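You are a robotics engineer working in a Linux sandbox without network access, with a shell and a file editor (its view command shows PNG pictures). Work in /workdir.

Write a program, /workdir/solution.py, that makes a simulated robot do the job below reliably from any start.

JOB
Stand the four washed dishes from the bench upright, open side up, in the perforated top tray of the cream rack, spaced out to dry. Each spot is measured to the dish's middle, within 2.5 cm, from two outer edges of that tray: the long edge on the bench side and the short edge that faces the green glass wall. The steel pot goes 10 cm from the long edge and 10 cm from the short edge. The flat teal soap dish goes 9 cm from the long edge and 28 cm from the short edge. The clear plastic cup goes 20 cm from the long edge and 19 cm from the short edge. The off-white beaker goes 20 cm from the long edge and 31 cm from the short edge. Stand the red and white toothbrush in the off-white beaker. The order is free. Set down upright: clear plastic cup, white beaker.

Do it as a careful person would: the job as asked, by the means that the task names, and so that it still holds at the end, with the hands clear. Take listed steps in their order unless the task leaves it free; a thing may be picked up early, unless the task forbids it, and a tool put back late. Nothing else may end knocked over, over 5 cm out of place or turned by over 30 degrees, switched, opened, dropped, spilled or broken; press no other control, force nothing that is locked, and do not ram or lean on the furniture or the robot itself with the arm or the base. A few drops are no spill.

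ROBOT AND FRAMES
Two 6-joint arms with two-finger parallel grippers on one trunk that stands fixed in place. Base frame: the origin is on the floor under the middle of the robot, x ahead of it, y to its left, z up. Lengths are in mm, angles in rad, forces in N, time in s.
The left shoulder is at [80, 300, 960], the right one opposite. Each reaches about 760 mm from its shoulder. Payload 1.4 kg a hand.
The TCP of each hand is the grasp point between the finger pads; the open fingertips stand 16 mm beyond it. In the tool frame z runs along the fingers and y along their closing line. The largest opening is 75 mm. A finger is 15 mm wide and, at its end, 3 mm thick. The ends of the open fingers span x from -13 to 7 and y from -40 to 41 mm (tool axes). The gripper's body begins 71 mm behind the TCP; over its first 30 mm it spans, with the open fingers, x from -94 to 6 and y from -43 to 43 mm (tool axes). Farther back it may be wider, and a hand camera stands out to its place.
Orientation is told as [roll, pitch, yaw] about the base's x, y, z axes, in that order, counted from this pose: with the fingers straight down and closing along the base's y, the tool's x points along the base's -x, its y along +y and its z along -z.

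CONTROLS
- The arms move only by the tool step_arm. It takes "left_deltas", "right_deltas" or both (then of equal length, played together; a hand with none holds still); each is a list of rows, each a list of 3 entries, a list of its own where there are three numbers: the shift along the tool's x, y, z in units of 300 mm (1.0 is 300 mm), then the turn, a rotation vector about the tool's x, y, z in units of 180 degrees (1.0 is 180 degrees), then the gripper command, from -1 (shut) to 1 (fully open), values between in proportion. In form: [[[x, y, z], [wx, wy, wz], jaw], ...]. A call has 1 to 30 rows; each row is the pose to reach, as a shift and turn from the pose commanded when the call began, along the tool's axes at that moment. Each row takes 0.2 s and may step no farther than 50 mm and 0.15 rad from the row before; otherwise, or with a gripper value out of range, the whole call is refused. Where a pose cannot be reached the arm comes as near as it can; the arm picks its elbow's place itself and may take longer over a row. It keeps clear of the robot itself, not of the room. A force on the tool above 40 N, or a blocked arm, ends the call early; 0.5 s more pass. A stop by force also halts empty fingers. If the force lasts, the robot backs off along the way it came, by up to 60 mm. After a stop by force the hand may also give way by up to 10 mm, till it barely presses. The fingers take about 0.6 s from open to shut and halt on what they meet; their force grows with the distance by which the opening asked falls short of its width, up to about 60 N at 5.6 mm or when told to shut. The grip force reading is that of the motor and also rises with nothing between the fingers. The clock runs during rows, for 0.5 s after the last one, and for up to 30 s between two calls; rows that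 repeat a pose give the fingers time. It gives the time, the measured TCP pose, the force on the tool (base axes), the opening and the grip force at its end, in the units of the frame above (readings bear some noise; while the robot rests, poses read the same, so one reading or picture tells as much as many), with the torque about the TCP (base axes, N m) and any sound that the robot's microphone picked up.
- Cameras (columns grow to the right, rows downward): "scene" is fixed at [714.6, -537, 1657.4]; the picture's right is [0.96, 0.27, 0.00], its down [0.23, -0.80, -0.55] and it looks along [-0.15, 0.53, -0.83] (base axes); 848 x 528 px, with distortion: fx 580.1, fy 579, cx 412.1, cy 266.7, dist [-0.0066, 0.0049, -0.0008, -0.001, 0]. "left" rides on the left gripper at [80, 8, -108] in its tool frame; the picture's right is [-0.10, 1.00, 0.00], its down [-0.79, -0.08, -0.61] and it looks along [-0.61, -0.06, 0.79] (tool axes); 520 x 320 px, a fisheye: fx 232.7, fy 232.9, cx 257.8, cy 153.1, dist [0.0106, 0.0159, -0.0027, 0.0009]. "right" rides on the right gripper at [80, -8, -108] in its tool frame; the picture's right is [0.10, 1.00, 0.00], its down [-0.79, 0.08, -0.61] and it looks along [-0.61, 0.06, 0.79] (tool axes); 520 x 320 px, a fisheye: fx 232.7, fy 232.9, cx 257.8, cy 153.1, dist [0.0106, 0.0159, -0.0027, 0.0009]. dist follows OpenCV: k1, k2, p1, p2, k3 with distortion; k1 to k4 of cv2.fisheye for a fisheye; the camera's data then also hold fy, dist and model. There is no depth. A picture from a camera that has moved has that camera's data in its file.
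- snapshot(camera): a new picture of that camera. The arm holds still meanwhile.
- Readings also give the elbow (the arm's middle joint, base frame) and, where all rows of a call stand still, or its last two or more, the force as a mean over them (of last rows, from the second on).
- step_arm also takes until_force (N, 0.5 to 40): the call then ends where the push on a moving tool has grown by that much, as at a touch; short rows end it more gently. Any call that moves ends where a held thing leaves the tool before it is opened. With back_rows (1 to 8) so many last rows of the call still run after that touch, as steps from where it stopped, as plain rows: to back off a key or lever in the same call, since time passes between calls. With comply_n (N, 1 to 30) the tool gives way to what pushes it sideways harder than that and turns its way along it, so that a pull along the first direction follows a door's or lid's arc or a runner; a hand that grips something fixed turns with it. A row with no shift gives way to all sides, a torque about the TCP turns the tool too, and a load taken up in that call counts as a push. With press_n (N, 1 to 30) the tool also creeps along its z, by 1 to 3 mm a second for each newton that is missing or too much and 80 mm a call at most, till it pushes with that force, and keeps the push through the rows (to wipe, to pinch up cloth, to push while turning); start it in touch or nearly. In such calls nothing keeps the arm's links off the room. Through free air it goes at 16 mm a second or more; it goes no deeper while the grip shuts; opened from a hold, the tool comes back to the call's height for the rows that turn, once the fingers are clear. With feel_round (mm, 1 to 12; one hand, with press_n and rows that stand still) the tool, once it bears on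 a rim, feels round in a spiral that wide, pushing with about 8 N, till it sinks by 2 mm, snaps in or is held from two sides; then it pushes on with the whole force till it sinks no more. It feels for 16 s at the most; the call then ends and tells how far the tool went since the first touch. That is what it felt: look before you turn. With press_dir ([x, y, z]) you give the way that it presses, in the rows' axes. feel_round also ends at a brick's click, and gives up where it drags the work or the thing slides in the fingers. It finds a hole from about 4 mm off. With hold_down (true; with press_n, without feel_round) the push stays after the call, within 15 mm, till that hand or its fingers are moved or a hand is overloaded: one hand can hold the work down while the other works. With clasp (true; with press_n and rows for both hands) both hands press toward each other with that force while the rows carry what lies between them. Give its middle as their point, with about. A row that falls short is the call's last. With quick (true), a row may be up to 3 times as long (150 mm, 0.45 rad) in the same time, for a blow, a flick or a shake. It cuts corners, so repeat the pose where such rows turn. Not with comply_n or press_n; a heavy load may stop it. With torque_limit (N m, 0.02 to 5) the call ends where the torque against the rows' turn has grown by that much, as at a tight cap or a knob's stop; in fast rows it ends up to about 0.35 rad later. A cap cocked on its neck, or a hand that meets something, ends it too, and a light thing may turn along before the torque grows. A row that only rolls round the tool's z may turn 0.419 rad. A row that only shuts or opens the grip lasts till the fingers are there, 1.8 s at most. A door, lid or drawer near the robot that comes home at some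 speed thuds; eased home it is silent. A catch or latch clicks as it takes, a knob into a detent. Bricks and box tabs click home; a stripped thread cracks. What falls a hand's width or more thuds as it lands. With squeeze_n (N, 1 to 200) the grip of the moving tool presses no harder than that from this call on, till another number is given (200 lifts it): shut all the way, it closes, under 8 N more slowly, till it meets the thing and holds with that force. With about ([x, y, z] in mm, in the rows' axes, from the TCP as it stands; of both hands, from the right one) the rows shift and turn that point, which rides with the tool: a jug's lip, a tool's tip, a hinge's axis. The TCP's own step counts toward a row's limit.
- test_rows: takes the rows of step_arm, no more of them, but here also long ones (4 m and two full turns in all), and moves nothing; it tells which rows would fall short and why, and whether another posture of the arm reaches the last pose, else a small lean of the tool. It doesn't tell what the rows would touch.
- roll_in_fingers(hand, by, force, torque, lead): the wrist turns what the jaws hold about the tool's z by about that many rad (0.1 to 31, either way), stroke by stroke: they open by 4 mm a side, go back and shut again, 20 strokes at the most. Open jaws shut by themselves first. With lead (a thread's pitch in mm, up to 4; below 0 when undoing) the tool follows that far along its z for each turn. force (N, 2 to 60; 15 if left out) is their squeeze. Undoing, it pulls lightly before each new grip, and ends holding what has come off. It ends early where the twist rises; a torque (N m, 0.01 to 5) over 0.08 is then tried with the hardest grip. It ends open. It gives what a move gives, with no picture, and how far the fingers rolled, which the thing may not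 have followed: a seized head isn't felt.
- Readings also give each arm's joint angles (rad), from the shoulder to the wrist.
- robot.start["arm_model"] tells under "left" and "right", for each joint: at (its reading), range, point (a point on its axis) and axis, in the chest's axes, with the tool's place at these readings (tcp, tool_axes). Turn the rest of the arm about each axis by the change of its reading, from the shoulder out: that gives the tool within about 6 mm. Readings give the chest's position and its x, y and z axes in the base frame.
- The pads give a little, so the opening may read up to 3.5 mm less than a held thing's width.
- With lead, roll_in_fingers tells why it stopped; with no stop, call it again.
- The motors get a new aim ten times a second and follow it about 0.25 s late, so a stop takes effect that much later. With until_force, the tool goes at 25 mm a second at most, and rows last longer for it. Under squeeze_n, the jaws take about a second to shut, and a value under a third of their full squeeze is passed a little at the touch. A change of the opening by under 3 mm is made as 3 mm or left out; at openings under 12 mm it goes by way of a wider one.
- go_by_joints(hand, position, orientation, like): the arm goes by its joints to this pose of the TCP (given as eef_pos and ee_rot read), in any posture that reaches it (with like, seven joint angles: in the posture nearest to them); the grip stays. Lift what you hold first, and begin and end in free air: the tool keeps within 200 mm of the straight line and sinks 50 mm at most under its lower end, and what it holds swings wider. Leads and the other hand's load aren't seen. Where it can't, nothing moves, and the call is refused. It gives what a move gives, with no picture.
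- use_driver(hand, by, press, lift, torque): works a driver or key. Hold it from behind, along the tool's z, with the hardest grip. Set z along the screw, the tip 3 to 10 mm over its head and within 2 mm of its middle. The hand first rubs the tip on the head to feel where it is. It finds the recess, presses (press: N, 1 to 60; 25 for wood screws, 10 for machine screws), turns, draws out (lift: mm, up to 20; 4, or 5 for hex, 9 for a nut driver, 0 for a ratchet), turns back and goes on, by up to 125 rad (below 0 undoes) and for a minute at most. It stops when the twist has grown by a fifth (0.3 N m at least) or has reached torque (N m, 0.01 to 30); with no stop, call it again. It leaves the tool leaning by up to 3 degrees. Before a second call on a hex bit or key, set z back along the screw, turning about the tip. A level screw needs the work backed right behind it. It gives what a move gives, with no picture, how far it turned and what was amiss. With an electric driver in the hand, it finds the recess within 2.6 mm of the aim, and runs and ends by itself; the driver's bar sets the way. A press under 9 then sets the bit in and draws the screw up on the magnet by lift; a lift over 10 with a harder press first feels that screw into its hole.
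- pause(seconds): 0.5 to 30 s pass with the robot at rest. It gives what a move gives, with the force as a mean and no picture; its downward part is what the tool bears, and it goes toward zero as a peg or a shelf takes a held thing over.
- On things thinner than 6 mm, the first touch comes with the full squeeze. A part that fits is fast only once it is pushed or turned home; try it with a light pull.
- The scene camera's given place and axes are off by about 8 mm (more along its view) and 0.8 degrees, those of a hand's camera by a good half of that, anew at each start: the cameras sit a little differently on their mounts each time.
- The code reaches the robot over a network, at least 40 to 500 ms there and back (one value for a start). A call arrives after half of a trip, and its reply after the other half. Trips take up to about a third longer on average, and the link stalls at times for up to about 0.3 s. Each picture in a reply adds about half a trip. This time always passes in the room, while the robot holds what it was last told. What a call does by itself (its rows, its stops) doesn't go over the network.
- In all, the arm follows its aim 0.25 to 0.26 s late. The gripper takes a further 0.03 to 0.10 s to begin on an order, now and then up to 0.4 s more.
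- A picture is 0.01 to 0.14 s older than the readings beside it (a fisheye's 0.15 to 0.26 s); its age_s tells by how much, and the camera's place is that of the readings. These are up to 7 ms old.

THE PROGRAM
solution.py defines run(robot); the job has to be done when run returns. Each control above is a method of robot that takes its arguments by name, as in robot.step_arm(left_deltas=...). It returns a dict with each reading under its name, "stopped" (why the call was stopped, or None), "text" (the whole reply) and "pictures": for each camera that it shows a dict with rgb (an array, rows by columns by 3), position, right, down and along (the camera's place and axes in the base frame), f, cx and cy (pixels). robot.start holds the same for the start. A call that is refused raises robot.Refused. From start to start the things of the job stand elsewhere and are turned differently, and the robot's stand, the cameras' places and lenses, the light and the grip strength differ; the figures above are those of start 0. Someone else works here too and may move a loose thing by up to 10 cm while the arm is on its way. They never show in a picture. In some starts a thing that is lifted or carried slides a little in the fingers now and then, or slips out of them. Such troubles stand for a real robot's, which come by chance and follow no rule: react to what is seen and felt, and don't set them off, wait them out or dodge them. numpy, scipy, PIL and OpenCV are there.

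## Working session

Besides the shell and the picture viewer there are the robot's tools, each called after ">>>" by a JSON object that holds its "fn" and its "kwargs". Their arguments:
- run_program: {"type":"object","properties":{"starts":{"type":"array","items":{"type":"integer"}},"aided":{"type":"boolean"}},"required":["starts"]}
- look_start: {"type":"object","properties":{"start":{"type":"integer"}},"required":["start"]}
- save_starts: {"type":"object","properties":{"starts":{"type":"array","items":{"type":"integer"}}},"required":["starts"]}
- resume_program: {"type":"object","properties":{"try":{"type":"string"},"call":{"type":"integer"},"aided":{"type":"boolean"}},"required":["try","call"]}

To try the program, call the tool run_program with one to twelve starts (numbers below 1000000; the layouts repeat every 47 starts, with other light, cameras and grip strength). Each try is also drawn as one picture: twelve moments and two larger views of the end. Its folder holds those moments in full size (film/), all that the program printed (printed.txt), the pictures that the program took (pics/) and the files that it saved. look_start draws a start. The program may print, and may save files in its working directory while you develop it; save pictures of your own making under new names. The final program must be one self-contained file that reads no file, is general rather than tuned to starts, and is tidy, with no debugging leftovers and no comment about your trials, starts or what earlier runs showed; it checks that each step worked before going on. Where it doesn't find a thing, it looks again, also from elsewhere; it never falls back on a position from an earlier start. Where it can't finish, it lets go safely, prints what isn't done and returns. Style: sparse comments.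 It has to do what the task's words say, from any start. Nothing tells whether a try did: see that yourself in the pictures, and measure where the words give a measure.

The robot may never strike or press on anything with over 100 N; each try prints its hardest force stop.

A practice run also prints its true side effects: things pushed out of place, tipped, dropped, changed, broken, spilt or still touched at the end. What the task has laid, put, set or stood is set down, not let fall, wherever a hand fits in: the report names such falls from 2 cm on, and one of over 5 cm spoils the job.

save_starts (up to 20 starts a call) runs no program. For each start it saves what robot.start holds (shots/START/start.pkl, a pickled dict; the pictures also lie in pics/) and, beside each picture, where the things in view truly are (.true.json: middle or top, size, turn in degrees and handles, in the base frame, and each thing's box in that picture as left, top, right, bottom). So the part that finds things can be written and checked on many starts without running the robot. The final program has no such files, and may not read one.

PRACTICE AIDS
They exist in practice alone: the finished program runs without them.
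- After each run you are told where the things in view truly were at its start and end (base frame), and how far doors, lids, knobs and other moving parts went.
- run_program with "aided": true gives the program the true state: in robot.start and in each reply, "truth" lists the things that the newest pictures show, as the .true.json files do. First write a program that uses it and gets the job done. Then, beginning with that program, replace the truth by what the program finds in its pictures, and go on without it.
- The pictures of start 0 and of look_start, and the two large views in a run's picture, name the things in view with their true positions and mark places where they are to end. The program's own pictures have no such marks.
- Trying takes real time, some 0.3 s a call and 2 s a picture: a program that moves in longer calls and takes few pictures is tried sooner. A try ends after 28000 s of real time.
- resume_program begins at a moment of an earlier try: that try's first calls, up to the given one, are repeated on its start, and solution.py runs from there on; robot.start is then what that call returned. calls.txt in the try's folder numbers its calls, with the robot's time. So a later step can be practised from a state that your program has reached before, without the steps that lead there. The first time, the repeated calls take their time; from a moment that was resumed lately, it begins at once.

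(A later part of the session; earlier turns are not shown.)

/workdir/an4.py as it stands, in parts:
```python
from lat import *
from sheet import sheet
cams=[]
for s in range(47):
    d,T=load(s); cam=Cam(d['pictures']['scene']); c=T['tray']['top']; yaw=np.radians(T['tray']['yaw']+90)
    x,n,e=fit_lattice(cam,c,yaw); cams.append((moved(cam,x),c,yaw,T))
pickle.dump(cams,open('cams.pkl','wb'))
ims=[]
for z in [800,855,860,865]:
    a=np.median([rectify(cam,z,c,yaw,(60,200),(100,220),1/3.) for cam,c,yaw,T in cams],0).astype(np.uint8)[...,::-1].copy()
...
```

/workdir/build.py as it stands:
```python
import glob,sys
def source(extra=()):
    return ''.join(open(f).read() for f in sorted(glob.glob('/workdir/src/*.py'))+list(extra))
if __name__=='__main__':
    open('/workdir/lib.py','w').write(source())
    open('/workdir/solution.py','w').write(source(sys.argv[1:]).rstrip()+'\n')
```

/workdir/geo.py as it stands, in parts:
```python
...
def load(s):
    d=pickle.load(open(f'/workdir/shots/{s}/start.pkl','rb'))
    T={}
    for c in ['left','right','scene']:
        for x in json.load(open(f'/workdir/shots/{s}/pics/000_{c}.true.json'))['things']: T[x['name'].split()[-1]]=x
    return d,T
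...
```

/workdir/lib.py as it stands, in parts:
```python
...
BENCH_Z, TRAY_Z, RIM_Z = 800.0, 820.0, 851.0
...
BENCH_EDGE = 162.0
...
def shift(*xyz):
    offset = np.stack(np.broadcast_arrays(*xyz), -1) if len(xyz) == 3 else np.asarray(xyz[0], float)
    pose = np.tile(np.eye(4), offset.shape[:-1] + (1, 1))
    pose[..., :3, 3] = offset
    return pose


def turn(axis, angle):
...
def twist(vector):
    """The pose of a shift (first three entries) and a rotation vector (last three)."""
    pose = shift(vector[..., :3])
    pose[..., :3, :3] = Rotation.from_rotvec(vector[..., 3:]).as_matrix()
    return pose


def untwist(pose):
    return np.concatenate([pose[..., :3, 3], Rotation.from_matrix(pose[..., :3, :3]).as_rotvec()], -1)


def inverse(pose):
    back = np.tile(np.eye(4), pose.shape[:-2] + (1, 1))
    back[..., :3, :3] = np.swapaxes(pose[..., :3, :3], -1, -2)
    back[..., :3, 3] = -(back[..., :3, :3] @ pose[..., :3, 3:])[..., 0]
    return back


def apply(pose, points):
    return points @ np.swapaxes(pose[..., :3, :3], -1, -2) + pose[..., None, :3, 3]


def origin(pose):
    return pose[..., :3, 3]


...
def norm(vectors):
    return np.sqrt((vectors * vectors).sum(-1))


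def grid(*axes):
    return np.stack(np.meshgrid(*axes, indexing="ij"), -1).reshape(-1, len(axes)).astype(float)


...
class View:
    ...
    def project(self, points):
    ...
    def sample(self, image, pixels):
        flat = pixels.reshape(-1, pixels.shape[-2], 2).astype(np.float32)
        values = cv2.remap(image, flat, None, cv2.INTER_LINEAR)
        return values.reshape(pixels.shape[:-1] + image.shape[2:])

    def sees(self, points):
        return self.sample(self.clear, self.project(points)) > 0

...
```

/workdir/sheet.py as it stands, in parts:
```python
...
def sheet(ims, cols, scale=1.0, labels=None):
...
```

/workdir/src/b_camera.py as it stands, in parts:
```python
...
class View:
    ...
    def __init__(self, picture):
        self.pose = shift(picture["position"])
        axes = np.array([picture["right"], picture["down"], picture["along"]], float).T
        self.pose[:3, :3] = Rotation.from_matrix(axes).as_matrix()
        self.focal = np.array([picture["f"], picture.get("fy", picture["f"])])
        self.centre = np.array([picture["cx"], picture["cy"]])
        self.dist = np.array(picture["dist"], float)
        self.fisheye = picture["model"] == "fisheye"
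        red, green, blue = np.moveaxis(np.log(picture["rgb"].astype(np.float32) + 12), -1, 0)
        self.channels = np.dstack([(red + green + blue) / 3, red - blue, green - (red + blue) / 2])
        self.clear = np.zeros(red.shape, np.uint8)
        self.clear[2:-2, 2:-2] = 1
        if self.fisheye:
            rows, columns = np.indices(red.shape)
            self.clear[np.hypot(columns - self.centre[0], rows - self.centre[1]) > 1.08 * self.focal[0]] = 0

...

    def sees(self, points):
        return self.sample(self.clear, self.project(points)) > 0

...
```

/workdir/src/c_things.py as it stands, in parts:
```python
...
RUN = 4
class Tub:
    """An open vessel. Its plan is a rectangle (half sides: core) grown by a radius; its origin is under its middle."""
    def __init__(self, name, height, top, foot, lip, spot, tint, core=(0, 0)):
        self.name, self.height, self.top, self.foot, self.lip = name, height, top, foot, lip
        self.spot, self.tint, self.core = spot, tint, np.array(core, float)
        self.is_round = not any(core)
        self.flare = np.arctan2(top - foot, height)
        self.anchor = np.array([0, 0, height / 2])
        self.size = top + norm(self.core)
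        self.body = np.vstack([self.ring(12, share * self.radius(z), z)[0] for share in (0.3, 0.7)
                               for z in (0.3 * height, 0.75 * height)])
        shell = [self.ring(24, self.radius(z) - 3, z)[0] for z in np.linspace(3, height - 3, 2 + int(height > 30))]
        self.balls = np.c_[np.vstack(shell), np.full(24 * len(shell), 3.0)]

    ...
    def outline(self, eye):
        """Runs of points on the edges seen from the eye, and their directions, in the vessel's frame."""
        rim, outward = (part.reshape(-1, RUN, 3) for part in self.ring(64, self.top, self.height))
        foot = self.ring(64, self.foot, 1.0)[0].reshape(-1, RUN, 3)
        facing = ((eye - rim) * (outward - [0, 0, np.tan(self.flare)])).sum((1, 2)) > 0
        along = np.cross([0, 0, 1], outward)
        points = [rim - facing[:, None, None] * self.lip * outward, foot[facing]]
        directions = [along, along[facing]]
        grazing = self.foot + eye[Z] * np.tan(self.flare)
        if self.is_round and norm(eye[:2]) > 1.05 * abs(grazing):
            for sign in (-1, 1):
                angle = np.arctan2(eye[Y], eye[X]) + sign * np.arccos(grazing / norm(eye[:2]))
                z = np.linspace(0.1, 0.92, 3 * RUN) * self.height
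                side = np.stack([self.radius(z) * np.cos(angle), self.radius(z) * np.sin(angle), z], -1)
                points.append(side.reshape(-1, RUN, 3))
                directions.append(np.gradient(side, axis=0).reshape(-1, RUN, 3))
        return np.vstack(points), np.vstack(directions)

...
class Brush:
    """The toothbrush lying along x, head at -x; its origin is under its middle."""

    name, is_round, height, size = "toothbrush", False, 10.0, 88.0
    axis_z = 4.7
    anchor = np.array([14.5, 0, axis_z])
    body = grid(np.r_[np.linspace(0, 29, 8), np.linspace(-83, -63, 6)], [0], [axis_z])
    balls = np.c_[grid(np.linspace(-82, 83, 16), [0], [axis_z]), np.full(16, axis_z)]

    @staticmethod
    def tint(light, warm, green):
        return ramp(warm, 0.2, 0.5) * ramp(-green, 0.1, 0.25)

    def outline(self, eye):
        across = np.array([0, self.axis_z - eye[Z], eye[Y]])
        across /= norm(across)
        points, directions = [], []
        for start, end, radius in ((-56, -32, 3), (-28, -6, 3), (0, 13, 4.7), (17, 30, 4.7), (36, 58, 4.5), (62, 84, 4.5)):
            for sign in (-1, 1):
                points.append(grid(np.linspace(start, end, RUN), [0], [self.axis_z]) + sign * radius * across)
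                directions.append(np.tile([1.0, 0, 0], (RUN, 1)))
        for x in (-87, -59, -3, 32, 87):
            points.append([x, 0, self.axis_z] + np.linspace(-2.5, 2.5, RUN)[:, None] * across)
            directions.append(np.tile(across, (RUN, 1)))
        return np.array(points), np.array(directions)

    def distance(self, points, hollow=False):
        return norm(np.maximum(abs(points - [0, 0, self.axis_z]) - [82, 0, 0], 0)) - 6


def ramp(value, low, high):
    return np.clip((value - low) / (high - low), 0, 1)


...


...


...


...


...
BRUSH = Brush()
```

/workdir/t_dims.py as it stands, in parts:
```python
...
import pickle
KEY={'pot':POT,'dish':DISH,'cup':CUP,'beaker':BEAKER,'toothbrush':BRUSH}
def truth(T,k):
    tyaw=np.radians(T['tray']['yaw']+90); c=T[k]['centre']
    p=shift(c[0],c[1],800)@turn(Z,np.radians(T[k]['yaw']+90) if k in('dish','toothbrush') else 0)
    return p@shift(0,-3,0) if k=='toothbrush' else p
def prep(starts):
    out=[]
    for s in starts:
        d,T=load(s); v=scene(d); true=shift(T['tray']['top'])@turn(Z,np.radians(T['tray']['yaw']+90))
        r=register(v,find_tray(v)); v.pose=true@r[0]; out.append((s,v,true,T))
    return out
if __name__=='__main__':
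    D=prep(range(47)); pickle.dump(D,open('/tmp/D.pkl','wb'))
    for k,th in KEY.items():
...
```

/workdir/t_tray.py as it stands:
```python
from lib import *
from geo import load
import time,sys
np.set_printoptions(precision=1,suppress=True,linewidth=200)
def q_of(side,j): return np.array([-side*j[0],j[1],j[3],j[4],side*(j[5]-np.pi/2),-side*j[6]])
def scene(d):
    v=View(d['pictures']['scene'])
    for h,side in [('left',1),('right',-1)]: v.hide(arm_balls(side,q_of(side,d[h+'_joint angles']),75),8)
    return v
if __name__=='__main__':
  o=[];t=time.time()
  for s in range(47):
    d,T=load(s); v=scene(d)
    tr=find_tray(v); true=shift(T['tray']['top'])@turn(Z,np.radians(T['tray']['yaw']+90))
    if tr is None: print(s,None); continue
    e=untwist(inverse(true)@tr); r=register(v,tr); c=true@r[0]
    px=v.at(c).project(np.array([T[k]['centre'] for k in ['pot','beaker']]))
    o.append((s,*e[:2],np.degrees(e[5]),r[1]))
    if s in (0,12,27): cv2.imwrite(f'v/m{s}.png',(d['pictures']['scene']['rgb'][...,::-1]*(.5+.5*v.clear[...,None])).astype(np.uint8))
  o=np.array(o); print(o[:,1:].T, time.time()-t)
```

```bash
cd /workdir; python3 - <<'E'
import re
p='src/c_things.py'; s=open(p).read()
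s=s[:s.index('POT = Tub')]+'''def dark_steel(light, warm, green):
    return ramp(-light, 0.25, 0.55) * ramp(warm, -0.03, 0.01) * ramp(-warm, -0.2, -0.12) * ramp(-green, -0.08, -0.04)


def teal(light, warm, green):
    return ramp(-warm, 0.1, 0.18) * ramp(green, 0.02, 0.05) * ramp(warm, -0.55, -0.42)


def faint_blue(light, warm, green):
    return ramp(-warm, 0.015, 0.045) * ramp(warm, -0.18, -0.12)


def off_white(light, warm, green):
    return ramp(warm, 0.03, 0.08) * ramp(-warm, -0.35, -0.25) * ramp(green, -0.02, 0.01)


POT = Tub("steel pot", 52, 67.5, 66, 1, (100, 100), dark_steel)
DISH = Tub("soap dish", 17, 30, 24, 5, (90, 280), teal, core=(13, 32))
CUP = Tub("clear cup", 70, 30.5, 22, 1, (200, 190), faint_blue)
BEAKER = Tub("beaker", 85, 30.5, 26, 2, (200, 310), off_white)
BRUSH = Brush()


'''
open(p,'w').write(s)
E
cat > src/d_finding.py <<'E'
# ---------------------------------------------------------------- finding things

def edge_maps(channels):
    """Gradients across and down the picture, scaled so that every clear edge peaks near one."""
    smooth = cv2.GaussianBlur(channels, (0, 0), 0.9) * np.float32([1, 2.5, 2])
    across, down = (cv2.Sobel(smooth, -1, *order, scale=1 / 8) for order in ((1, 0), (0, 1)))
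    scale = cv2.dilate(np.sqrt((across ** 2 + down ** 2).sum(-1)), np.ones((5, 5), np.uint8)) + 0.025
    return across / scale[..., None], down / scale[..., None]


def edge_fit(view, thing, pose, trials):
    """For trial poses near pose: the summed support of the outline's runs, and how many are in view."""
    points, directions = thing.outline(origin(inverse(pose) @ view.pose))
    flat = points.reshape(-1, 3)
    along = view.project(apply(pose, flat + 0.3 * directions.reshape(-1, 3))) - view.project(apply(pose, flat))
    along = (along / (norm(along)[:, None] + 1e-9)).astype(np.float32)
    pixels = view.project(apply(trials, flat))
    across, down = (view.sample(image, pixels) for image in view.edges)
    runs = (len(trials), -1, RUN, 3)
    normal = norm((across * along[:, 1:] - down * along[:, :1]).reshape(runs).mean(2))
    tangent = norm((across * along[:, :1] + down * along[:, 1:]).reshape(runs)).mean(2)
    seen = view.sample(view.clear, pixels).reshape(runs[:3]).min(2)
    return (np.maximum(normal - 0.5 * tangent, 0) * seen).sum(1), seen.sum(1)


def tint_map(view, thing):
    return thing.tint(*np.moveaxis(cv2.GaussianBlur(view.channels, (0, 0), 1.0) - view.bench, -1, 0)).astype(np.float32)


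def tint_fit(view, tint, thing, trials):
    pixels = view.project(apply(trials, thing.body))
    seen = view.sample(view.clear, pixels)
    return (view.sample(tint, pixels) * seen).sum(1) / (seen.sum(1) + 1)


def fit(views, thing, pose, spread, tints=None, pivot=None, firmness=0.01):
    """The pose near the given one whose outline fits best. Spread: shifts and turns about the pivot frame.

    Gives the pose, the support of its outline (0 to 1) and the number of the outline's runs in view.
    """
    spread = np.asarray(spread, float)
    free = np.flatnonzero(spread)
    if pivot is None:
        pivot = shift(apply(pose, thing.anchor[None])[0])
    inner = inverse(pivot) @ pose

    def poses(samples):
        changes = np.zeros((len(samples), 6))
        changes[:, free] = samples * spread[free]
        return pivot @ twist(changes) @ inner

    def support(trials):
        total, seen = sum(np.array(edge_fit(view, thing, trials[0], trials)) for view in views)
        return (total + 0.4) / (seen + 2), seen

    random = np.random.default_rng(0)
    best, scatter = np.zeros(len(free)), np.eye(len(free))
    for count in (400 * len(free), *[60 * len(free)] * (3 + len(free))):
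        samples = best + np.vstack([0 * best, random.normal(size=(count, len(free)))]) @ np.linalg.cholesky(scatter).T
        trials = poses(samples)
        merit = support(trials)[0] - firmness * (samples ** 2).sum(1)
        for view, tint in zip(views, tints or ()):
            merit += 0.3 * tint_fit(view, tint, thing, trials) / len(views)
        elite = samples[np.argsort(-merit)[:6 * len(free)]]
        best = elite[0]
        scatter = (elite - best).T @ (elite - best) / len(elite) + 0.02 * scatter + 1e-6 * np.eye(len(free))
    final = poses(best[None])
    quality, seen = support(final)
    return final[0], quality[0], int(seen[0])


def bench_colour(view, tray):
    points = apply(tray, grid(np.arange(BENCH_EDGE + 10, 460, 8), np.arange(-330, 420, 8), [BENCH_Z - TRAY_Z]))
    pixels = view.project(points)[view.sees(points)]
    return np.median(view.sample(view.channels, pixels), 0) if len(pixels) > 50 else np.median(view.channels, (0, 1))


def search_bench(view, thing, tray):
    """Poses on the bench that the thing may have, as (merit, pose), the best first."""
    tint = tint_map(view, thing)
    xs, ys = np.arange(BENCH_EDGE, 540, 4), np.arange(-450, 560, 4)
    cells = grid(xs, ys, [BENCH_Z - TRAY_Z])
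    pixels = view.project(apply(tray, cells + [0, 0, thing.anchor[Z]])).reshape(len(xs), len(ys), 2)
    likely = cv2.GaussianBlur(view.sample(tint * view.clear, pixels), (0, 0), 1.5 if thing is BRUSH else thing.size / 7)
    peaks = np.flatnonzero((likely == ndimage.maximum_filter(likely, 9)) & (likely > 0.1))
    results = []
    for cell in cells[peaks[np.argsort(-likely.flat[peaks])[:5]]]:
        guesses = tray @ shift(cell) @ turn(Z, np.arange(1 if thing.is_round else 72) * np.pi / 36) @ shift(
            -thing.anchor * [1, 1, 0])
        guess = guesses[np.argmax(tint_fit(view, tint, thing, guesses))]
        spread = (5, 5, 0, 0, 0, 0.06) if thing is BRUSH else (12, 12, 0, 0, 0, 0 if thing.is_round else 0.25)
        pose, quality, _ = fit([view], thing, guess, spread, [tint], firmness=0.002)
        results.append((quality * np.sqrt(tint_fit(view, tint, thing, pose[None])[0]), pose))
    return sorted(results, key=lambda result: -result[0])


E
python3 build.py; cat > t_dims2.py <<'E'
from t_dims import *
D=pickle.load(open('/tmp/D.pkl','rb'))
np.set_printoptions(precision=2)
for s,v,tr,T in D: v.edges=edge_maps(v.channels); v.bench=bench_colour(v,tr)
for k in ['pot','dish','cup','beaker']:
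    th=KEY[k]
    for it in range(2):
        P=[fit([v],th,truth(T,k),(2,2,0,0,0,0 if th.is_round else .02)) for s,v,tr,T in D]
        def sc(x):
            t=Tub(k,x[0],x[1],x[2],abs(x[3]),None,None,core=(0,0) if th.is_round else x[4:6])
            o=[edge_fit(d[1],t,p[0],p[0][None]) for d,p in zip(D,P)]
            return -np.mean([a[0]/(b[0]+1) for a,b in o])
        x0=np.r_[th.height,th.top,th.foot,th.lip,th.core][:4 if th.is_round else 6]
        r=minimize(sc,x0,method='Nelder-Mead',options=dict(initial_simplex=np.vstack([x0,x0+np.eye(len(x0))*1.5]),xatol=.1,fatol=1e-3,maxfev=150))
        x=r.x; th=Tub(k,x[0],x[1],x[2],abs(x[3]),None,None,core=(0,0) if th.is_round else x[4:6])
        e=np.array([origin(inverse(d[2])@p[0])-origin(inverse(d[2])@truth(d[3],k)) for d,p in zip(D,P)])
        print(k,x,r.fun,sc(x0),e.mean(0),e.std(0),abs(e).max(0))
E
time python3 t_dims2.py
```

```text
pot [50.74 68.09 62.77  2.19] -0.5494202334329922 -0.5288680260845823 [-0.44  0.46  0.  ] [0.58 0.84 0.  ] [1.89 1.97 0.  ]
pot [50.08 68.32 63.09  2.68] -0.5623101938833506 -0.5604999143413288 [-0.33  0.1   0.  ] [0.53 0.81 0.  ] [1.62 2.12 0.  ]
dish [13.22 29.81 12.27 16.82 12.71 31.89] -0.636175197849925 -0.5629807855460469 [ 0.32 -0.42  0.  ] [1.22 1.38 0.  ] [5.46 4.38 0.  ]
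dish [12.88 29.65 12.38 17.91 12.71 31.86] -0.6726505398884002 -0.6712926741553021 [ 0.37 -0.37  0.  ] [0.7  1.56 0.  ] [2.06 5.69 0.  ]
cup [70.84 30.49 22.26 -0.02] -0.4863632393005182 -0.4788064626374833 [ 0.61 -0.11  0.  ] [0.58 0.77 0.  ] [1.78 2.5  0.  ]
cup [70.84 30.49 22.26  0.02] -0.4869150428504737 -0.4869150428504737 [ 0.63 -0.1   0.  ] [0.57 0.7  0.  ] [1.7 2.3 0. ]
beaker [83.96 28.68 26.3   1.51] -0.5747988387557087 -0.5076665637422769 [ 0.11 -0.22  0.  ] [0.68 0.68 0.  ] [1.75 2.59 0.  ]
beaker [83.96 28.68 26.3   1.51] -0.5920477347198324 -0.5920477347198324 [-0.04 -0.05  0.  ] [0.5  0.72 0.  ] [1.3  2.75 0.  ]
real	0m19.812s
user	0m18.802s
sys	0m0.892s
```

>>> {"fn": "save_starts", "kwargs": {"starts": [47,48,49,50,51,52,53,54,55,56,57,58,59,60,61,62,63,64,65,66]}}

```text
shots/47: start.pkl, pics/000_scene.true.json, pics/000_right.true.json, pics/000_left.true.json
shots/48: start.pkl, pics/000_scene.true.json, pics/000_right.true.json, pics/000_left.true.json
shots/49: start.pkl, pics/000_scene.true.json, pics/000_right.true.json, pics/000_left.true.json
shots/50: start.pkl, pics/000_scene.true.json, pics/000_right.true.json, pics/000_left.true.json
shots/51: start.pkl, pics/000_scene.true.json, pics/000_right.true.json, pics/000_left.true.json
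shots/52: start.pkl, pics/000_scene.true.json, pics/000_right.true.json, pics/000_left.true.json
shots/53: start.pkl, pics/000_scene.true.json, pics/000_right.true.json, pics/000_left.true.json
shots/54: start.pkl, pics/000_scene.true.json, pics/000_right.true.json, pics/000_left.true.json
shots/55: start.pkl, pics/000_scene.true.json, pics/000_right.true.json, pics/000_left.true.json
shots/56: start.pkl, pics/000_scene.true.json, pics/000_right.true.json, pics/000_left.true.json
shots/57: start.pkl, pics/000_scene.true.json, pics/000_right.true.json, pics/000_left.true.json
shots/58: start.pkl, pics/000_scene.true.json, pics/000_right.true.json, pics/000_left.true.json
shots/59: start.pkl, pics/000_scene.true.json, pics/000_right.true.json, pics/000_left.true.json
shots/60: start.pkl, pics/000_scene.true.json, pics/000_right.true.json, pics/000_left.true.json
shots/61: start.pkl, pics/000_scene.true.json, pics/000_right.true.json, pics/000_left.true.json
shots/62: start.pkl, pics/000_scene.true.json, pics/000_right.true.json, pics/000_left.true.json
shots/63: start.pkl, pics/000_scene.true.json, pics/000_right.true.json, pics/000_left.true.json
shots/64: start.pkl, pics/000_scene.true.json, pics/000_right.true.json, pics/000_left.true.json
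shots/65: start.pkl, pics/000_scene.true.json, pics/000_right.true.json, pics/000_left.true.json
shots/66: start.pkl, pics/000_scene.true.json, pics/000_right.true.json, pics/000_left.true.json
```

```bash
cd /workdir; python3 - <<'E'
p='src/c_things.py'; s=open(p).read()
s=s.replace('''        points = [rim - facing[:, None, None] * self.lip * outward, foot[facing]]
''','''        if not self.is_round:
            return np.vstack([rim - [0, 0, 3], rim - self.lip * outward]), np.vstack([along, along])
        points = [rim - facing[:, None, None] * self.lip * outward, foot[facing]]
''').replace("if self.is_round and norm(eye[:2])","if norm(eye[:2])")
s=s.replace('52, 67.5, 66, 1,','51.5, 68, 64, 1.5,').replace('70, 30.5, 22, 1,','70.5, 30.5, 22.3, 0.5,').replace('85, 30.5, 26, 2,','84.5, 29, 26.3, 1.5,').replace('core=(13, 32)','core=(12.7, 31.8)')
open(p,'w').write(s)
E
python3 build.py; cat > t_search.py <<'E'
from t_dims import *
np.set_printoptions(precision=2)
R={k:[] for k in KEY}; t=time.time()
for s in range(int(sys.argv[1]),int(sys.argv[2])):
    (s,v,tr,T),=prep([s]); v.edges=edge_maps(v.channels); v.bench=bench_colour(v,tr)
    for k,th in KEY.items():
        r=search_bench(v,th,tr); true=truth(T,k)
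        if not r: print(s,k,'none'); continue
        e=untwist(inverse(true)@r[0][1]); a=0 if th.is_round else np.degrees(e[5]); a=(a+90)%180-90 if k=='dish' else a
        d=origin(inverse(tr)@r[0][1])-origin(inverse(tr)@true)
        false=max([m for m,p in r if norm(origin(p)-origin(true))>30]+[0])
        R[k].append((d[0],d[1],a,r[0][0],false))
        if norm(d)>3.5 or abs(a)>3 or r[0][0]<false+.15: print(s,k,np.array(R[k][-1]))
for k in R:
    a=np.array(R[k]); print(k,'mean',a.mean(0),'sd',a.std(0),'min merit',np.sort(a[:,3])[:4],'max false',np.sort(a[:,4])[-4:])
print(time.time()-t)
E
python3 t_search.py 0 67
```

```text
0 toothbrush [ 1.05  1.22 -0.1   0.42  0.29]
1 beaker [-53.58 -14.67   0.     0.3    0.3 ]
2 pot [-17.25   9.76   0.     0.18   0.1 ]
2 toothbrush [-0.79 -0.42 -3.12  0.44  0.26]
4 pot [ 36.16 -44.22   0.     0.22   0.22]
4 toothbrush [-0.53 -0.23 -5.42  0.34  0.  ]
5 toothbrush [-0.6  -0.42 -3.05  0.44  0.25]
6 dish [-14.19  21.5   88.9    0.21   0.  ]
8 dish [1.25 3.48 8.7  0.38 0.21]
9 pot [ 27.71 -53.74   0.     0.23   0.23]
9 toothbrush [-0.66  0.4  -4.29  0.36  0.17]
11 cup [1.41 0.68 0.   0.32 0.26]
11 toothbrush [ 0.98 -0.08 -3.65  0.38  0.25]
12 toothbrush [-86.39   1.25   2.49   0.2    0.2 ]
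16 pot [-10.52  10.67   0.     0.2    0.09]
16 cup [ 0.42 -0.61  0.    0.4   0.25]
16 toothbrush [ 0.33  0.38 -3.84  0.46  0.25]
22 pot [-0.88  0.52  0.    0.34  0.24]
22 cup [ 1.12 -0.72  0.    0.39  0.27]
22 toothbrush [ 0.41 -1.38 -3.29  0.44  0.28]
23 beaker [-8.46 -2.82  0.    0.28  0.25]
25 beaker [-36.51 -41.85   0.     0.22   0.22]
27 dish [ 2.15 -3.35 -2.11  0.61  0.  ]
29 pot [-11.21  14.06   0.     0.2    0.07]
29 cup [0.02 0.86 0.   0.39 0.27]
29 toothbrush [-0.23  0.52 -3.66  0.43  0.2 ]
30 dish [-1.63 -3.65  1.08  0.56  0.  ]
30 toothbrush [ -61.18   -0.2  -179.47    0.2     0.2 ]
33 toothbrush [ 0.4  -1.16  0.21  0.27  0.18]
34 toothbrush [ 3.67 -1.03  0.22  0.49  0.26]
36 toothbrush [ 2.53  1.19 -0.08  0.44  0.3 ]
38 pot [-1.19  3.47  0.    0.27  0.1 ]
39 dish [ 5.03 -2.16 -0.32  0.55  0.16]
40 pot [-22.54   4.27   0.     0.2    0.08]
40 toothbrush [-1.   -0.7  -3.58  0.44  0.27]
42 dish [-0.6  -5.04  0.65  0.56  0.  ]
42 toothbrush [ 1.05 -0.25 -0.57  0.36  0.23]
44 pot [-22.22  18.51   0.     0.19   0.09]
44 toothbrush [ 28.01  -3.09 174.01   0.31   0.  ]
45 pot [-3.63  9.1   0.    0.24  0.1 ]
45 dish [ 0.16 -7.12 -0.15  0.56  0.11]
45 toothbrush [ 1.06 -2.34 -3.82  0.46  0.3 ]
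46 cup [0.91 0.11 0.   0.39 0.28]
47 dish [ 1.89 -3.31 -2.87  0.55  0.  ]
48 toothbrush [-84.96   1.44   2.32   0.22   0.22]
51 pot [ 29.62 -29.8    0.     0.26   0.26]
51 dish [16.23 11.61 51.29  0.25  0.12]
52 toothbrush [-89.98  -3.82   9.87   0.12   0.12]
53 dish [-11.42 -17.61  78.46   0.22   0.21]
54 dish [ 1.8  -3.7  -0.44  0.53  0.  ]
55 pot [-8.03 11.86  0.    0.19  0.09]
55 cup [ 1.4  -0.86  0.    0.35  0.27]
55 toothbrush [ 0.38 -1.27 -4.03  0.42  0.21]
57 beaker [  26.38 -311.51    0.      0.22    0.22]
58 cup [ 0.43 -1.42  0.    0.42  0.35]
58 toothbrush [2.45 2.17 0.3  0.36 0.22]
61 toothbrush [ 0.43 -1.29 -0.01  0.33  0.2 ]
63 toothbrush [ 1.4  -2.44 -0.1   0.38  0.24]
66 dish [ -4.74   5.32 -37.18   0.24   0.14]
66 cup [ 0.68 -0.36  0.    0.42  0.27]
pot mean [-0.43 -0.4   0.    0.43  0.1 ] sd [ 8.27 10.06  0.    0.11  0.05] min merit [0.18 0.19 0.19 0.2 ] max false [0.22 0.23 0.24 0.26]
dish mean [-0.05 -0.1   2.63  0.51  0.08] sd [ 3.21  4.15 16.26  0.09  0.08] min merit [0.21 0.22 0.24 0.25] max false [0.21 0.21 0.24 0.33]
cup mean [ 0.69 -0.05  0.    0.47  0.21] sd [0.68 0.86 0.   0.05 0.04] min merit [0.32 0.35 0.37 0.37] max false [0.28 0.29 0.29 0.35]
beaker mean [-1.05 -5.66  0.    0.52  0.22] sd [ 8.58 38.03  0.    0.1   0.04] min merit [0.22 0.22 0.28 0.3 ] max false [0.28 0.29 0.3  0.3 ]
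toothbrush mean [-4.7  -0.62 -0.58  0.45  0.24] sd [19.68  1.21 30.6   0.1   0.06] min merit [0.12 0.2  0.2  0.22] max false [0.3  0.3  0.31 0.31]
43.58955144882202
```

```bash
cd /workdir; python3 - <<'E'
p='src/d_finding.py'; s=open(p).read()
s=s.replace('''def edge_maps(channels):
    """Gradients across and down the picture, scaled so that every clear edge peaks near one."""
    smooth = cv2.GaussianBlur(channels, (0, 0), 0.9) * np.float32([1, 2.5, 2])
    across, down = (cv2.Sobel(smooth, -1, *order, scale=1 / 8) for order in ((1, 0), (0, 1)))
    scale = cv2.dilate(np.sqrt((across ** 2 + down ** 2).sum(-1)), np.ones((5, 5), np.uint8)) + 0.025
    return across / scale[..., None], down / scale[..., None]


def edge_fit(view, thing, pose, trials):
    """For trial poses near pose: the summed support of the outline's runs, and how many are in view."""
    points, directions = thing.outline(origin(inverse(pose) @ view.pose))
    flat = points.reshape(-1, 3)
    along = view.project(apply(pose, flat + 0.3 * directions.reshape(-1, 3))) - view.project(apply(pose, flat))
    along = (along / (norm(along)[:, None] + 1e-9)).astype(np.float32)
    pixels = view.project(apply(trials, flat))
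    across, down = (view.sample(image, pixels) for image in view.edges)
    runs = (len(trials), -1, RUN, 3)
    normal = norm((across * along[:, 1:] - down * along[:, :1]).reshape(runs).mean(2))
    tangent = norm((across * along[:, :1] + down * along[:, 1:]).reshape(runs)).mean(2)
''','''def edge_fit(view, thing, trials, blur):
    """For trial poses near the first: the summed support of the outline's runs, and how many are in view."""
    pose = trials[0]
    points, directions = thing.outline(origin(inverse(pose) @ view.pose))
    flat = points.reshape(-1, 3)
    along = view.project(apply(pose, flat + 0.3 * directions.reshape(-1, 3))) - view.project(apply(pose, flat))
    along = (along / (norm(along)[:, None] + 1e-9)).astype(np.float32)
    pixels = view.project(apply(trials, flat))
    across, down = (view.sample(image, pixels) for image in view.edges(blur))
    runs = (len(trials), -1, RUN, 3)
    normal = norm((across * along[:, 1:] - down * along[:, :1]).reshape(runs).mean(2))
    tangent = norm((across * along[:, :1] + down * along[:, 1:]).reshape(runs)).mean(2)
''')
a=s.index('    def support(trials):'); b=s.index('def bench_colour')
s=s[:a]+'''    def support(trials, blur):
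        total, seen = sum(np.array(edge_fit(view, thing, trials, blur)) for view in views)
        return (total + 0.3) / (seen + 2), seen

    random = np.random.default_rng(0)
    samples = np.vstack([np.zeros(len(free)), random.normal(size=(600 * len(free), len(free)))])
    for step in range(5 + 2 * len(free)):
        trials = poses(samples)
        merit = support(trials, COARSE if step < 1 + len(free) // 2 else FINE)[0] - firmness * (samples ** 2).sum(1)
        for view, tint in zip(views, tints or ()):
            merit += 0.3 * tint_fit(view, tint, thing, trials) / len(views)
        elite = samples[np.argsort(-merit)[:10 * len(free)]]
        a, b, c = elite[(random.random((3, 70 * len(free))) ** 2 * len(elite)).astype(int)]
        samples = np.vstack([elite, a + 0.5 * (b - c) * random.random((len(a), 1))
                             + 0.2 * 0.7 ** step * random.normal(size=a.shape)])
    final = poses(samples[:1])
    quality, seen = support(final, FINE)
    return final[0], quality[0], int(seen[0])


'''+s[b:]
s=s.replace('''# ---------------------------------------------------------------- finding things
''','''# ---------------------------------------------------------------- finding things

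COARSE, FINE = 2.0, 0.9

''')
s=s.replace("(12, 12, 0, 0, 0, 0 if thing.is_round else 0.25)","(thing.size / 3, thing.size / 3, 0, 0, 0, 0) if thing.is_round else (8, 8, 0, 0, 0, 0.2)")
open(p,'w').write(s)
p='src/b_camera.py'; s=open(p).read()
s=s.replace('''        self.clear = np.zeros(red.shape, np.uint8)
''','''        self.edge_maps = {}
        self.clear = np.zeros(red.shape, np.uint8)
''').replace('''    def sees(self, points):''','''    def edges(self, blur):
        """Gradients across and down the picture, scaled so that every clear edge peaks near one."""
        if blur not in self.edge_maps:
            smooth = cv2.GaussianBlur(self.channels, (0, 0), blur) * np.float32([1, 2.5, 2])
            across, down = (cv2.Sobel(smooth, -1, *order, scale=1 / 8) for order in ((1, 0), (0, 1)))
            window = np.ones((2 * round(2 * blur) + 1,) * 2, np.uint8)
            scale = cv2.dilate(np.sqrt((across ** 2 + down ** 2).sum(-1)), window)[..., None] + 0.022 / blur
            self.edge_maps[blur] = across / scale, down / scale
        return self.edge_maps[blur]

    def sees(self, points):''')
open(p,'w').write(s)
p='t_search.py'; s=open(p).read()
s=s.replace("v.edges=edge_maps(v.channels); ","").replace("r=search_bench(v,th,tr); true=truth(T,k)","true=truth(T,k)\n        if v.sees(apply(true,th.balls[:,:3])).mean()<.8: continue\n        r=search_bench(v,th,tr)")
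s=s.replace("if norm(d)>3.5 or abs(a)>3 or r[0][0]<false+.15: print(s,k,np.array(R[k][-1]))","""if norm(d)>3.5 or abs(a)>3 or r[0][0]<false+.1:
            print(s,k,np.array(R[k][-1])); ims.append(show(v,load(s)[0]['pictures']['scene']['rgb'],[(th,r[0][1])],origin(true))); lab.append(s)""")
s=s.replace("R={k","""from sheet import sheet
ims=[];lab=[]
def show(v,rgb,items,c,half=60,sc=2.5):
    im=cv2.resize(rgb[...,::-1],None,fx=sc,fy=sc,interpolation=cv2.INTER_CUBIC)
    for th,p in items:
        for u in v.project(apply(p,th.outline(origin(inverse(p)@v.pose))[0].reshape(-1,3))): cv2.circle(im,tuple(((u+.5)*sc-.5).round().astype(int).tolist()),1,(0,255,0),-1)
    return cv2.getRectSubPix(im,(int(2*half*sc),)*2,tuple((v.project(c[None])[0]*sc).tolist()))
R={k""")+"if ims: cv2.imwrite('v/a.png',sheet(ims[:18],6,labels=lab))\n"
open(p,'w').write(s)
E
python3 build.py; python3 t_search.py 0 67
```

```text
0 toothbrush [ 1.14 -0.34 -3.98  0.4   0.28]
1 beaker [-53.64 -14.68   0.     0.3    0.3 ]
2 toothbrush [-0.79 -0.32 -3.15  0.44  0.26]
3 beaker [-106.13  144.7     0.      0.22    0.22]
4 toothbrush [-0.7  -0.31 -5.09  0.33  0.  ]
5 toothbrush [-0.55 -0.39 -3.07  0.43  0.25]
6 dish [-14.11  21.44  88.98   0.21   0.  ]
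8 dish [328.36 236.1   13.52   0.18   0.18]
9 toothbrush [-0.63  0.34 -4.3   0.35  0.17]
11 toothbrush [ 1.08 -0.01 -3.72  0.38  0.25]
12 toothbrush [-86.34   1.32   2.29   0.2    0.2 ]
16 toothbrush [ 0.42  0.38 -3.92  0.46  0.24]
21 dish [-2.54 -0.39  4.6   0.46  0.1 ]
22 toothbrush [ 0.38 -1.55 -3.17  0.44  0.28]
23 beaker [-8.51 -2.75  0.    0.28  0.25]
23 toothbrush [-0.69 -0.48 -3.41  0.43  0.26]
25 beaker [-36.51 -41.67   0.     0.22   0.22]
29 dish [-29.83   1.67  39.     0.19   0.15]
29 toothbrush [-0.1   0.51 -3.76  0.42  0.2 ]
30 dish [-1.55 -3.6   0.81  0.56  0.  ]
30 toothbrush [ -61.14   -0.2  -179.38    0.2     0.2 ]
33 toothbrush [ 0.51 -1.09  0.12  0.27  0.18]
34 toothbrush [ 3.77 -1.05  0.25  0.49  0.25]
40 toothbrush [-1.05 -0.73 -3.63  0.44  0.27]
41 beaker [-125.23  148.05    0.      0.21    0.21]
42 dish [-0.7  -5.04  0.59  0.55  0.  ]
44 dish [-5.82 -2.19 10.14  0.38  0.12]
44 toothbrush [ 28.08  -3.09 173.91   0.3    0.  ]
45 dish [ 0.14 -7.04 -0.49  0.56  0.1 ]
45 toothbrush [ 1.01 -2.36 -3.72  0.46  0.3 ]
46 toothbrush [-0.8  -0.74 -3.28  0.44  0.26]
47 dish [ 1.86 -3.36 -2.89  0.54  0.  ]
48 toothbrush [-85.02   1.39   2.4    0.22   0.22]
51 dish [16.19 11.69 51.5   0.24  0.11]
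51 toothbrush [-1.19 -0.32 -5.09  0.32  0.  ]
52 toothbrush [-89.91  -3.77   9.88   0.12   0.12]
53 dish [ 348.09 -138.07   35.8     0.21    0.21]
54 dish [ 1.83 -3.74 -0.46  0.52  0.  ]
55 dish [-1.61 -1.88 -7.97  0.44  0.11]
55 cup [ 1.29 -0.92  0.    0.35  0.26]
55 toothbrush [ 0.34 -1.29 -4.04  0.42  0.21]
57 beaker [-55.71 -44.44   0.     0.21   0.21]
58 cup [ 0.52 -1.39  0.    0.42  0.35]
66 dish [ -5.23   0.37 -32.63   0.25   0.18]
pot mean [-0.4   0.21  0.    0.44  0.1 ] sd [0.67 0.95 0.   0.07 0.04] min merit [0.27 0.3  0.31 0.31] max false [0.16 0.17 0.21 0.24]
dish mean [9.59 1.66 2.9  0.5  0.07] sd [58.31 33.8  14.71  0.1   0.07] min merit [0.18 0.19 0.21 0.21] max false [0.19 0.21 0.21 0.31]
cup mean [ 0.69 -0.04  0.    0.47  0.2 ] sd [0.69 0.86 0.   0.05 0.05] min merit [0.32 0.35 0.37 0.37] max false [0.28 0.29 0.29 0.35]
beaker mean [-5.71  2.71  0.    0.51  0.22] sd [21.91 26.3   0.    0.12  0.03] min merit [0.21 0.21 0.22 0.22] max false [0.27 0.28 0.29 0.3 ]
toothbrush mean [-4.68 -0.71 -0.84  0.45  0.24] sd [19.68  1.16 30.6   0.1   0.06] min merit [0.12 0.2  0.2  0.22] max false [0.29 0.3  0.3  0.3 ]
99.05178141593933
```

View /workdir/v/a.png

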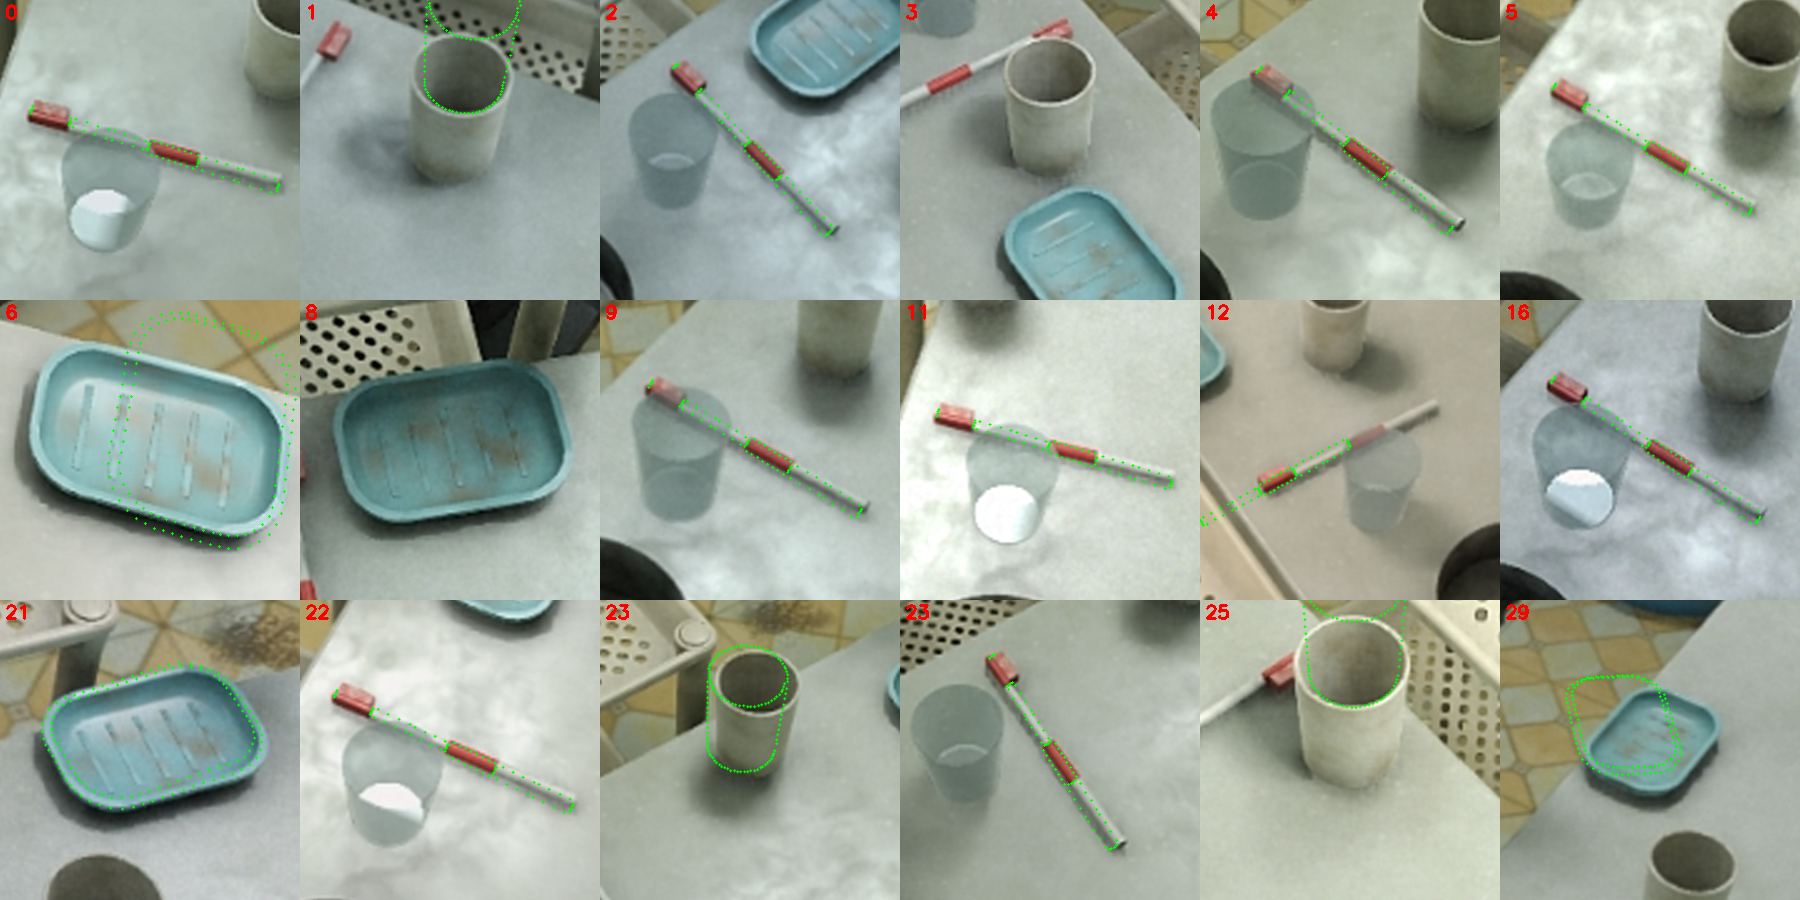

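```bash
cd /workdir; python3 - <<'E'
p='src/d_finding.py'; s=open(p).read()
s=s.replace("view.edges(blur))","view.edges(blur, thing.shading))")
a=s.index('def search_bench')
s=s[:a]+'''def search(view, thing, tint, cells):
    """Where among these level poses the thing may stand, as (merit, pose), the best first."""
    at_anchor = shift(-thing.anchor * [1, 1, 0])
    if thing is BRUSH:
        cells = cells[view.sample(tint * view.clear, view.project(origin(cells) + [0, 0, BRUSH.axis_z])[None])[0] > 0.3]
    else:
        cells = cells[tint_fit(view, tint, thing, cells) > (0.2 if thing.is_round else 0.6)]
    turns = turn(Z, np.arange(1 if thing.is_round else 90 if thing is BRUSH else 20) * np.pi / (45 if thing is BRUSH else 20))
    tiles = np.floor(origin(cells)[:, :2] / 60) @ [1, 100]
    rough = []
    for tile, spin in itertools.product(np.unique(tiles), turns):
        trials = cells[tiles == tile] @ spin @ at_anchor
        trials = np.roll(trials, len(trials) // 2, 0)
        total, seen = edge_fit(view, thing, trials, COARSE)
        merit = (total + 0.3) / (seen + 2) * np.sqrt(tint_fit(view, tint, thing, trials))
        rough.append((merit.max(), trials[merit.argmax()]))
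    results = []
    for _, guess in sorted(rough, key=lambda result: -result[0]):
        if len(results) < 3 and all(norm(origin(guess) - origin(pose)) > 12 for _, pose in results):
            pose, quality, _ = fit([view], thing, guess, (3, 3, 0, 0, 0, 0 if thing.is_round else 0.05), [tint])
            results.append((quality * np.sqrt(tint_fit(view, tint, thing, pose[None])[0]), pose))
    return sorted(results, key=lambda result: -result[0])


def bench_cells(tray):
    return tray @ shift(grid(np.arange(BENCH_EDGE, 540, 4), np.arange(-450, 560, 4), [BENCH_Z - TRAY_Z]))


'''
open(p,'w').write(s)
p='src/b_camera.py'; s=open(p).read()
s=s.replace("def edges(self, blur):","def edges(self, blur, shading):").replace("if blur not in self.edge_maps","if (blur, shading) not in self.edge_maps").replace("np.float32([1, 2.5, 2])","np.float32([shading, 2.5, 2])").replace("self.edge_maps[blur]","self.edge_maps[blur, shading]")
s=s.replace('''        return self


# ---''','''        return self

    def hide_thing(self, thing, pose):
        self.clear = self.clear.copy()
        outline = cv2.convexHull(self.project(apply(pose, thing.balls[:, :3])).round().astype(np.int32))
        cv2.fillConvexPoly(self.clear, outline, 0)
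        cv2.polylines(self.clear, [outline], True, 0, 7)
        return self


# ---''')
open(p,'w').write(s)
p='src/c_things.py'; s=open(p).read()
s=s.replace('''        if not self.is_round:
            return np.vstack([rim - [0, 0, 3], rim - self.lip * outward]), np.vstack([along, along])
        points = [rim - facing[:, None, None] * self.lip * outward, foot[facing]]
''','''        if not self.is_round:
            near = ((eye - rim) * outward).sum((1, 2)) > 0
            silhouette = np.where(near[:, None, None], rim - [0, 0, 5], rim - [0, 0, 1.5])
            return np.where(facing[:, None, None], foot + [0, 0, 2], silhouette), along
        points = [rim - facing[:, None, None] * self.lip * outward, foot[facing]]
''').replace("self.flare =","self.shading = 1.0 if self.is_round else 0.15\n        self.flare =")
s=s.replace('''height, size = "toothbrush", False, 10.0, 88.0''','''height, size, shading = "toothbrush", False, 10.0, 88.0, 0.4''')
s=s.replace("grid(np.r_[np.linspace(0, 29, 8), np.linspace(-83, -63, 6)], [0], [axis_z])","np.vstack([grid(np.linspace(0, 29, 8), [0], [axis_z]), grid(np.linspace(-83, -63, 6), [2], [axis_z])])")
s=s.replace("ramp(warm, 0.2, 0.5) * ramp(-green, 0.1, 0.25)","ramp(warm, 0.03, 0.15) * ramp(-green, 0.04, 0.14)")
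s=s.replace('''        for start, end, radius in ((-56, -32, 3), (-28, -6, 3), (0, 13, 4.7), (17, 30, 4.7), (36, 58, 4.5), (62, 84, 4.5)):
            for sign in (-1, 1):
                points.append(grid(np.linspace(start, end, RUN), [0], [self.axis_z]) + sign * radius * across)
''','''        for start, end, aside, radius in ((-84, -62, 4, 7), (-55, -8, 0, 3), (0, 13, 0, 4.7), (17, 30, 0, 4.7), (38, 82, 0, 4.5)):
            for sign in (-1, 1):
                points.append(grid(np.linspace(start, end, RUN), [aside], [self.axis_z]) + sign * radius * across)
''')
open(p,'w').write(s)
p='t_search.py'; s=open(p).read()
s=s.replace("search_bench(v,th,tr)","search(v,th,tint_map(v,th),bench_cells(tr))").replace("        e=untwist(inverse(true)@r[0][1])","        if k in('pot','beaker','dish'): v0=copy.copy(v); v.hide_thing(th,r[0][1])\n        e=untwist(inverse(true)@r[0][1])")
open(p,'w').write(s)
p='t_dims.py'; s=open(p).read()
s=s.replace("KEY={'pot':POT,'dish':DISH,'cup':CUP,'beaker':BEAKER,","KEY={'pot':POT,'beaker':BEAKER,'dish':DISH,'cup':CUP,")
open(p,'w').write(s)
E
python3 build.py; python3 t_search.py 0 67
```

```text
0 pot [-0.73  0.34  0.    0.35  0.25]
1 dish [1.77 2.39 0.29 0.53 0.44]
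2 pot [-1.34  0.89  0.    0.27  0.22]
2 dish [ 4.21 -4.24  0.74  0.55  0.  ]
5 dish [ 1.81 -3.    0.35  0.65  0.  ]
9 pot [ 0.44 -0.42  0.    0.33  0.23]
9 toothbrush [-1.2   0.51 -3.06  0.42  0.24]
11 cup [1.29 0.71 0.   0.32 0.26]
12 toothbrush [3.1  2.68 0.42 0.35 0.28]
16 dish [ 3.11 -2.04  1.33  0.63  0.  ]
18 dish [ 3.11 -2.49  1.09  0.49  0.  ]
21 dish [ 2.89 -2.18 -0.05  0.54  0.  ]
22 pot [-0.93  0.51  0.    0.34  0.24]
22 dish [ 1.33 -4.72 -0.38  0.6   0.  ]
30 dish [-2.27 -5.6  -0.32  0.63  0.  ]
30 cup [-1.42 -2.85  0.    0.37  0.3 ]
36 cup [-0.76 -1.09  0.    0.42  0.42]
36 toothbrush [ 2.27  1.03 -0.04  0.43  0.33]
38 dish [ 3.47 -2.67  1.33  0.61  0.  ]
40 dish [ 4.17 -2.97  0.16  0.61  0.  ]
42 dish [-0.   -6.47 -0.2   0.69  0.  ]
43 dish [ 3.86 -3.63  0.4   0.55  0.  ]
44 pot [ 1.21 -1.39  0.    0.31  0.22]
44 toothbrush [-1.02 -0.57 -3.63  0.39  0.22]
45 dish [ 2.09 -9.75 -0.67  0.67  0.  ]
46 dish [ 2.42 -3.85 -0.12  0.58  0.  ]
48 toothbrush [3.84 2.72 0.44 0.34 0.29]
55 pot [ 0.73 -1.75  0.    0.31  0.22]
55 dish [ 2.1  -4.47  0.24  0.62  0.  ]
55 cup [ 1.24 -0.94  0.    0.35  0.26]
56 dish [ 2.98 -1.91 -0.13  0.43  0.  ]
66 dish [ 3.2  -1.47  1.5   0.49  0.  ]
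pot mean [-0.4   0.27  0.    0.44  0.21] sd [0.72 1.04 0.   0.07 0.07] min merit [0.27 0.3  0.31 0.31] max false [0.29 0.3  0.3  0.33]
beaker mean [ 0.04 -0.11  0.    0.53  0.21] sd [0.69 0.78 0.   0.08 0.05] min merit [0.37 0.38 0.39 0.39] max false [0.3  0.32 0.32 0.32]
dish mean [ 1.54 -0.73  0.16  0.61  0.02] sd [1.29 2.46 0.56 0.06 0.07] min merit [0.43 0.49 0.49 0.49] max false [0.   0.27 0.28 0.44]
cup mean [0.71 0.06 0.   0.47 0.24] sd [0.67 0.97 0.   0.05 0.07] min merit [0.32 0.35 0.37 0.37] max false [0.34 0.36 0.37 0.42]
toothbrush mean [-0.2  -0.22 -0.73  0.49  0.28] sd [1.45 1.   0.81 0.06 0.03] min merit [0.34 0.35 0.36 0.39] max false [0.33 0.33 0.33 0.36]
148.93782091140747
```

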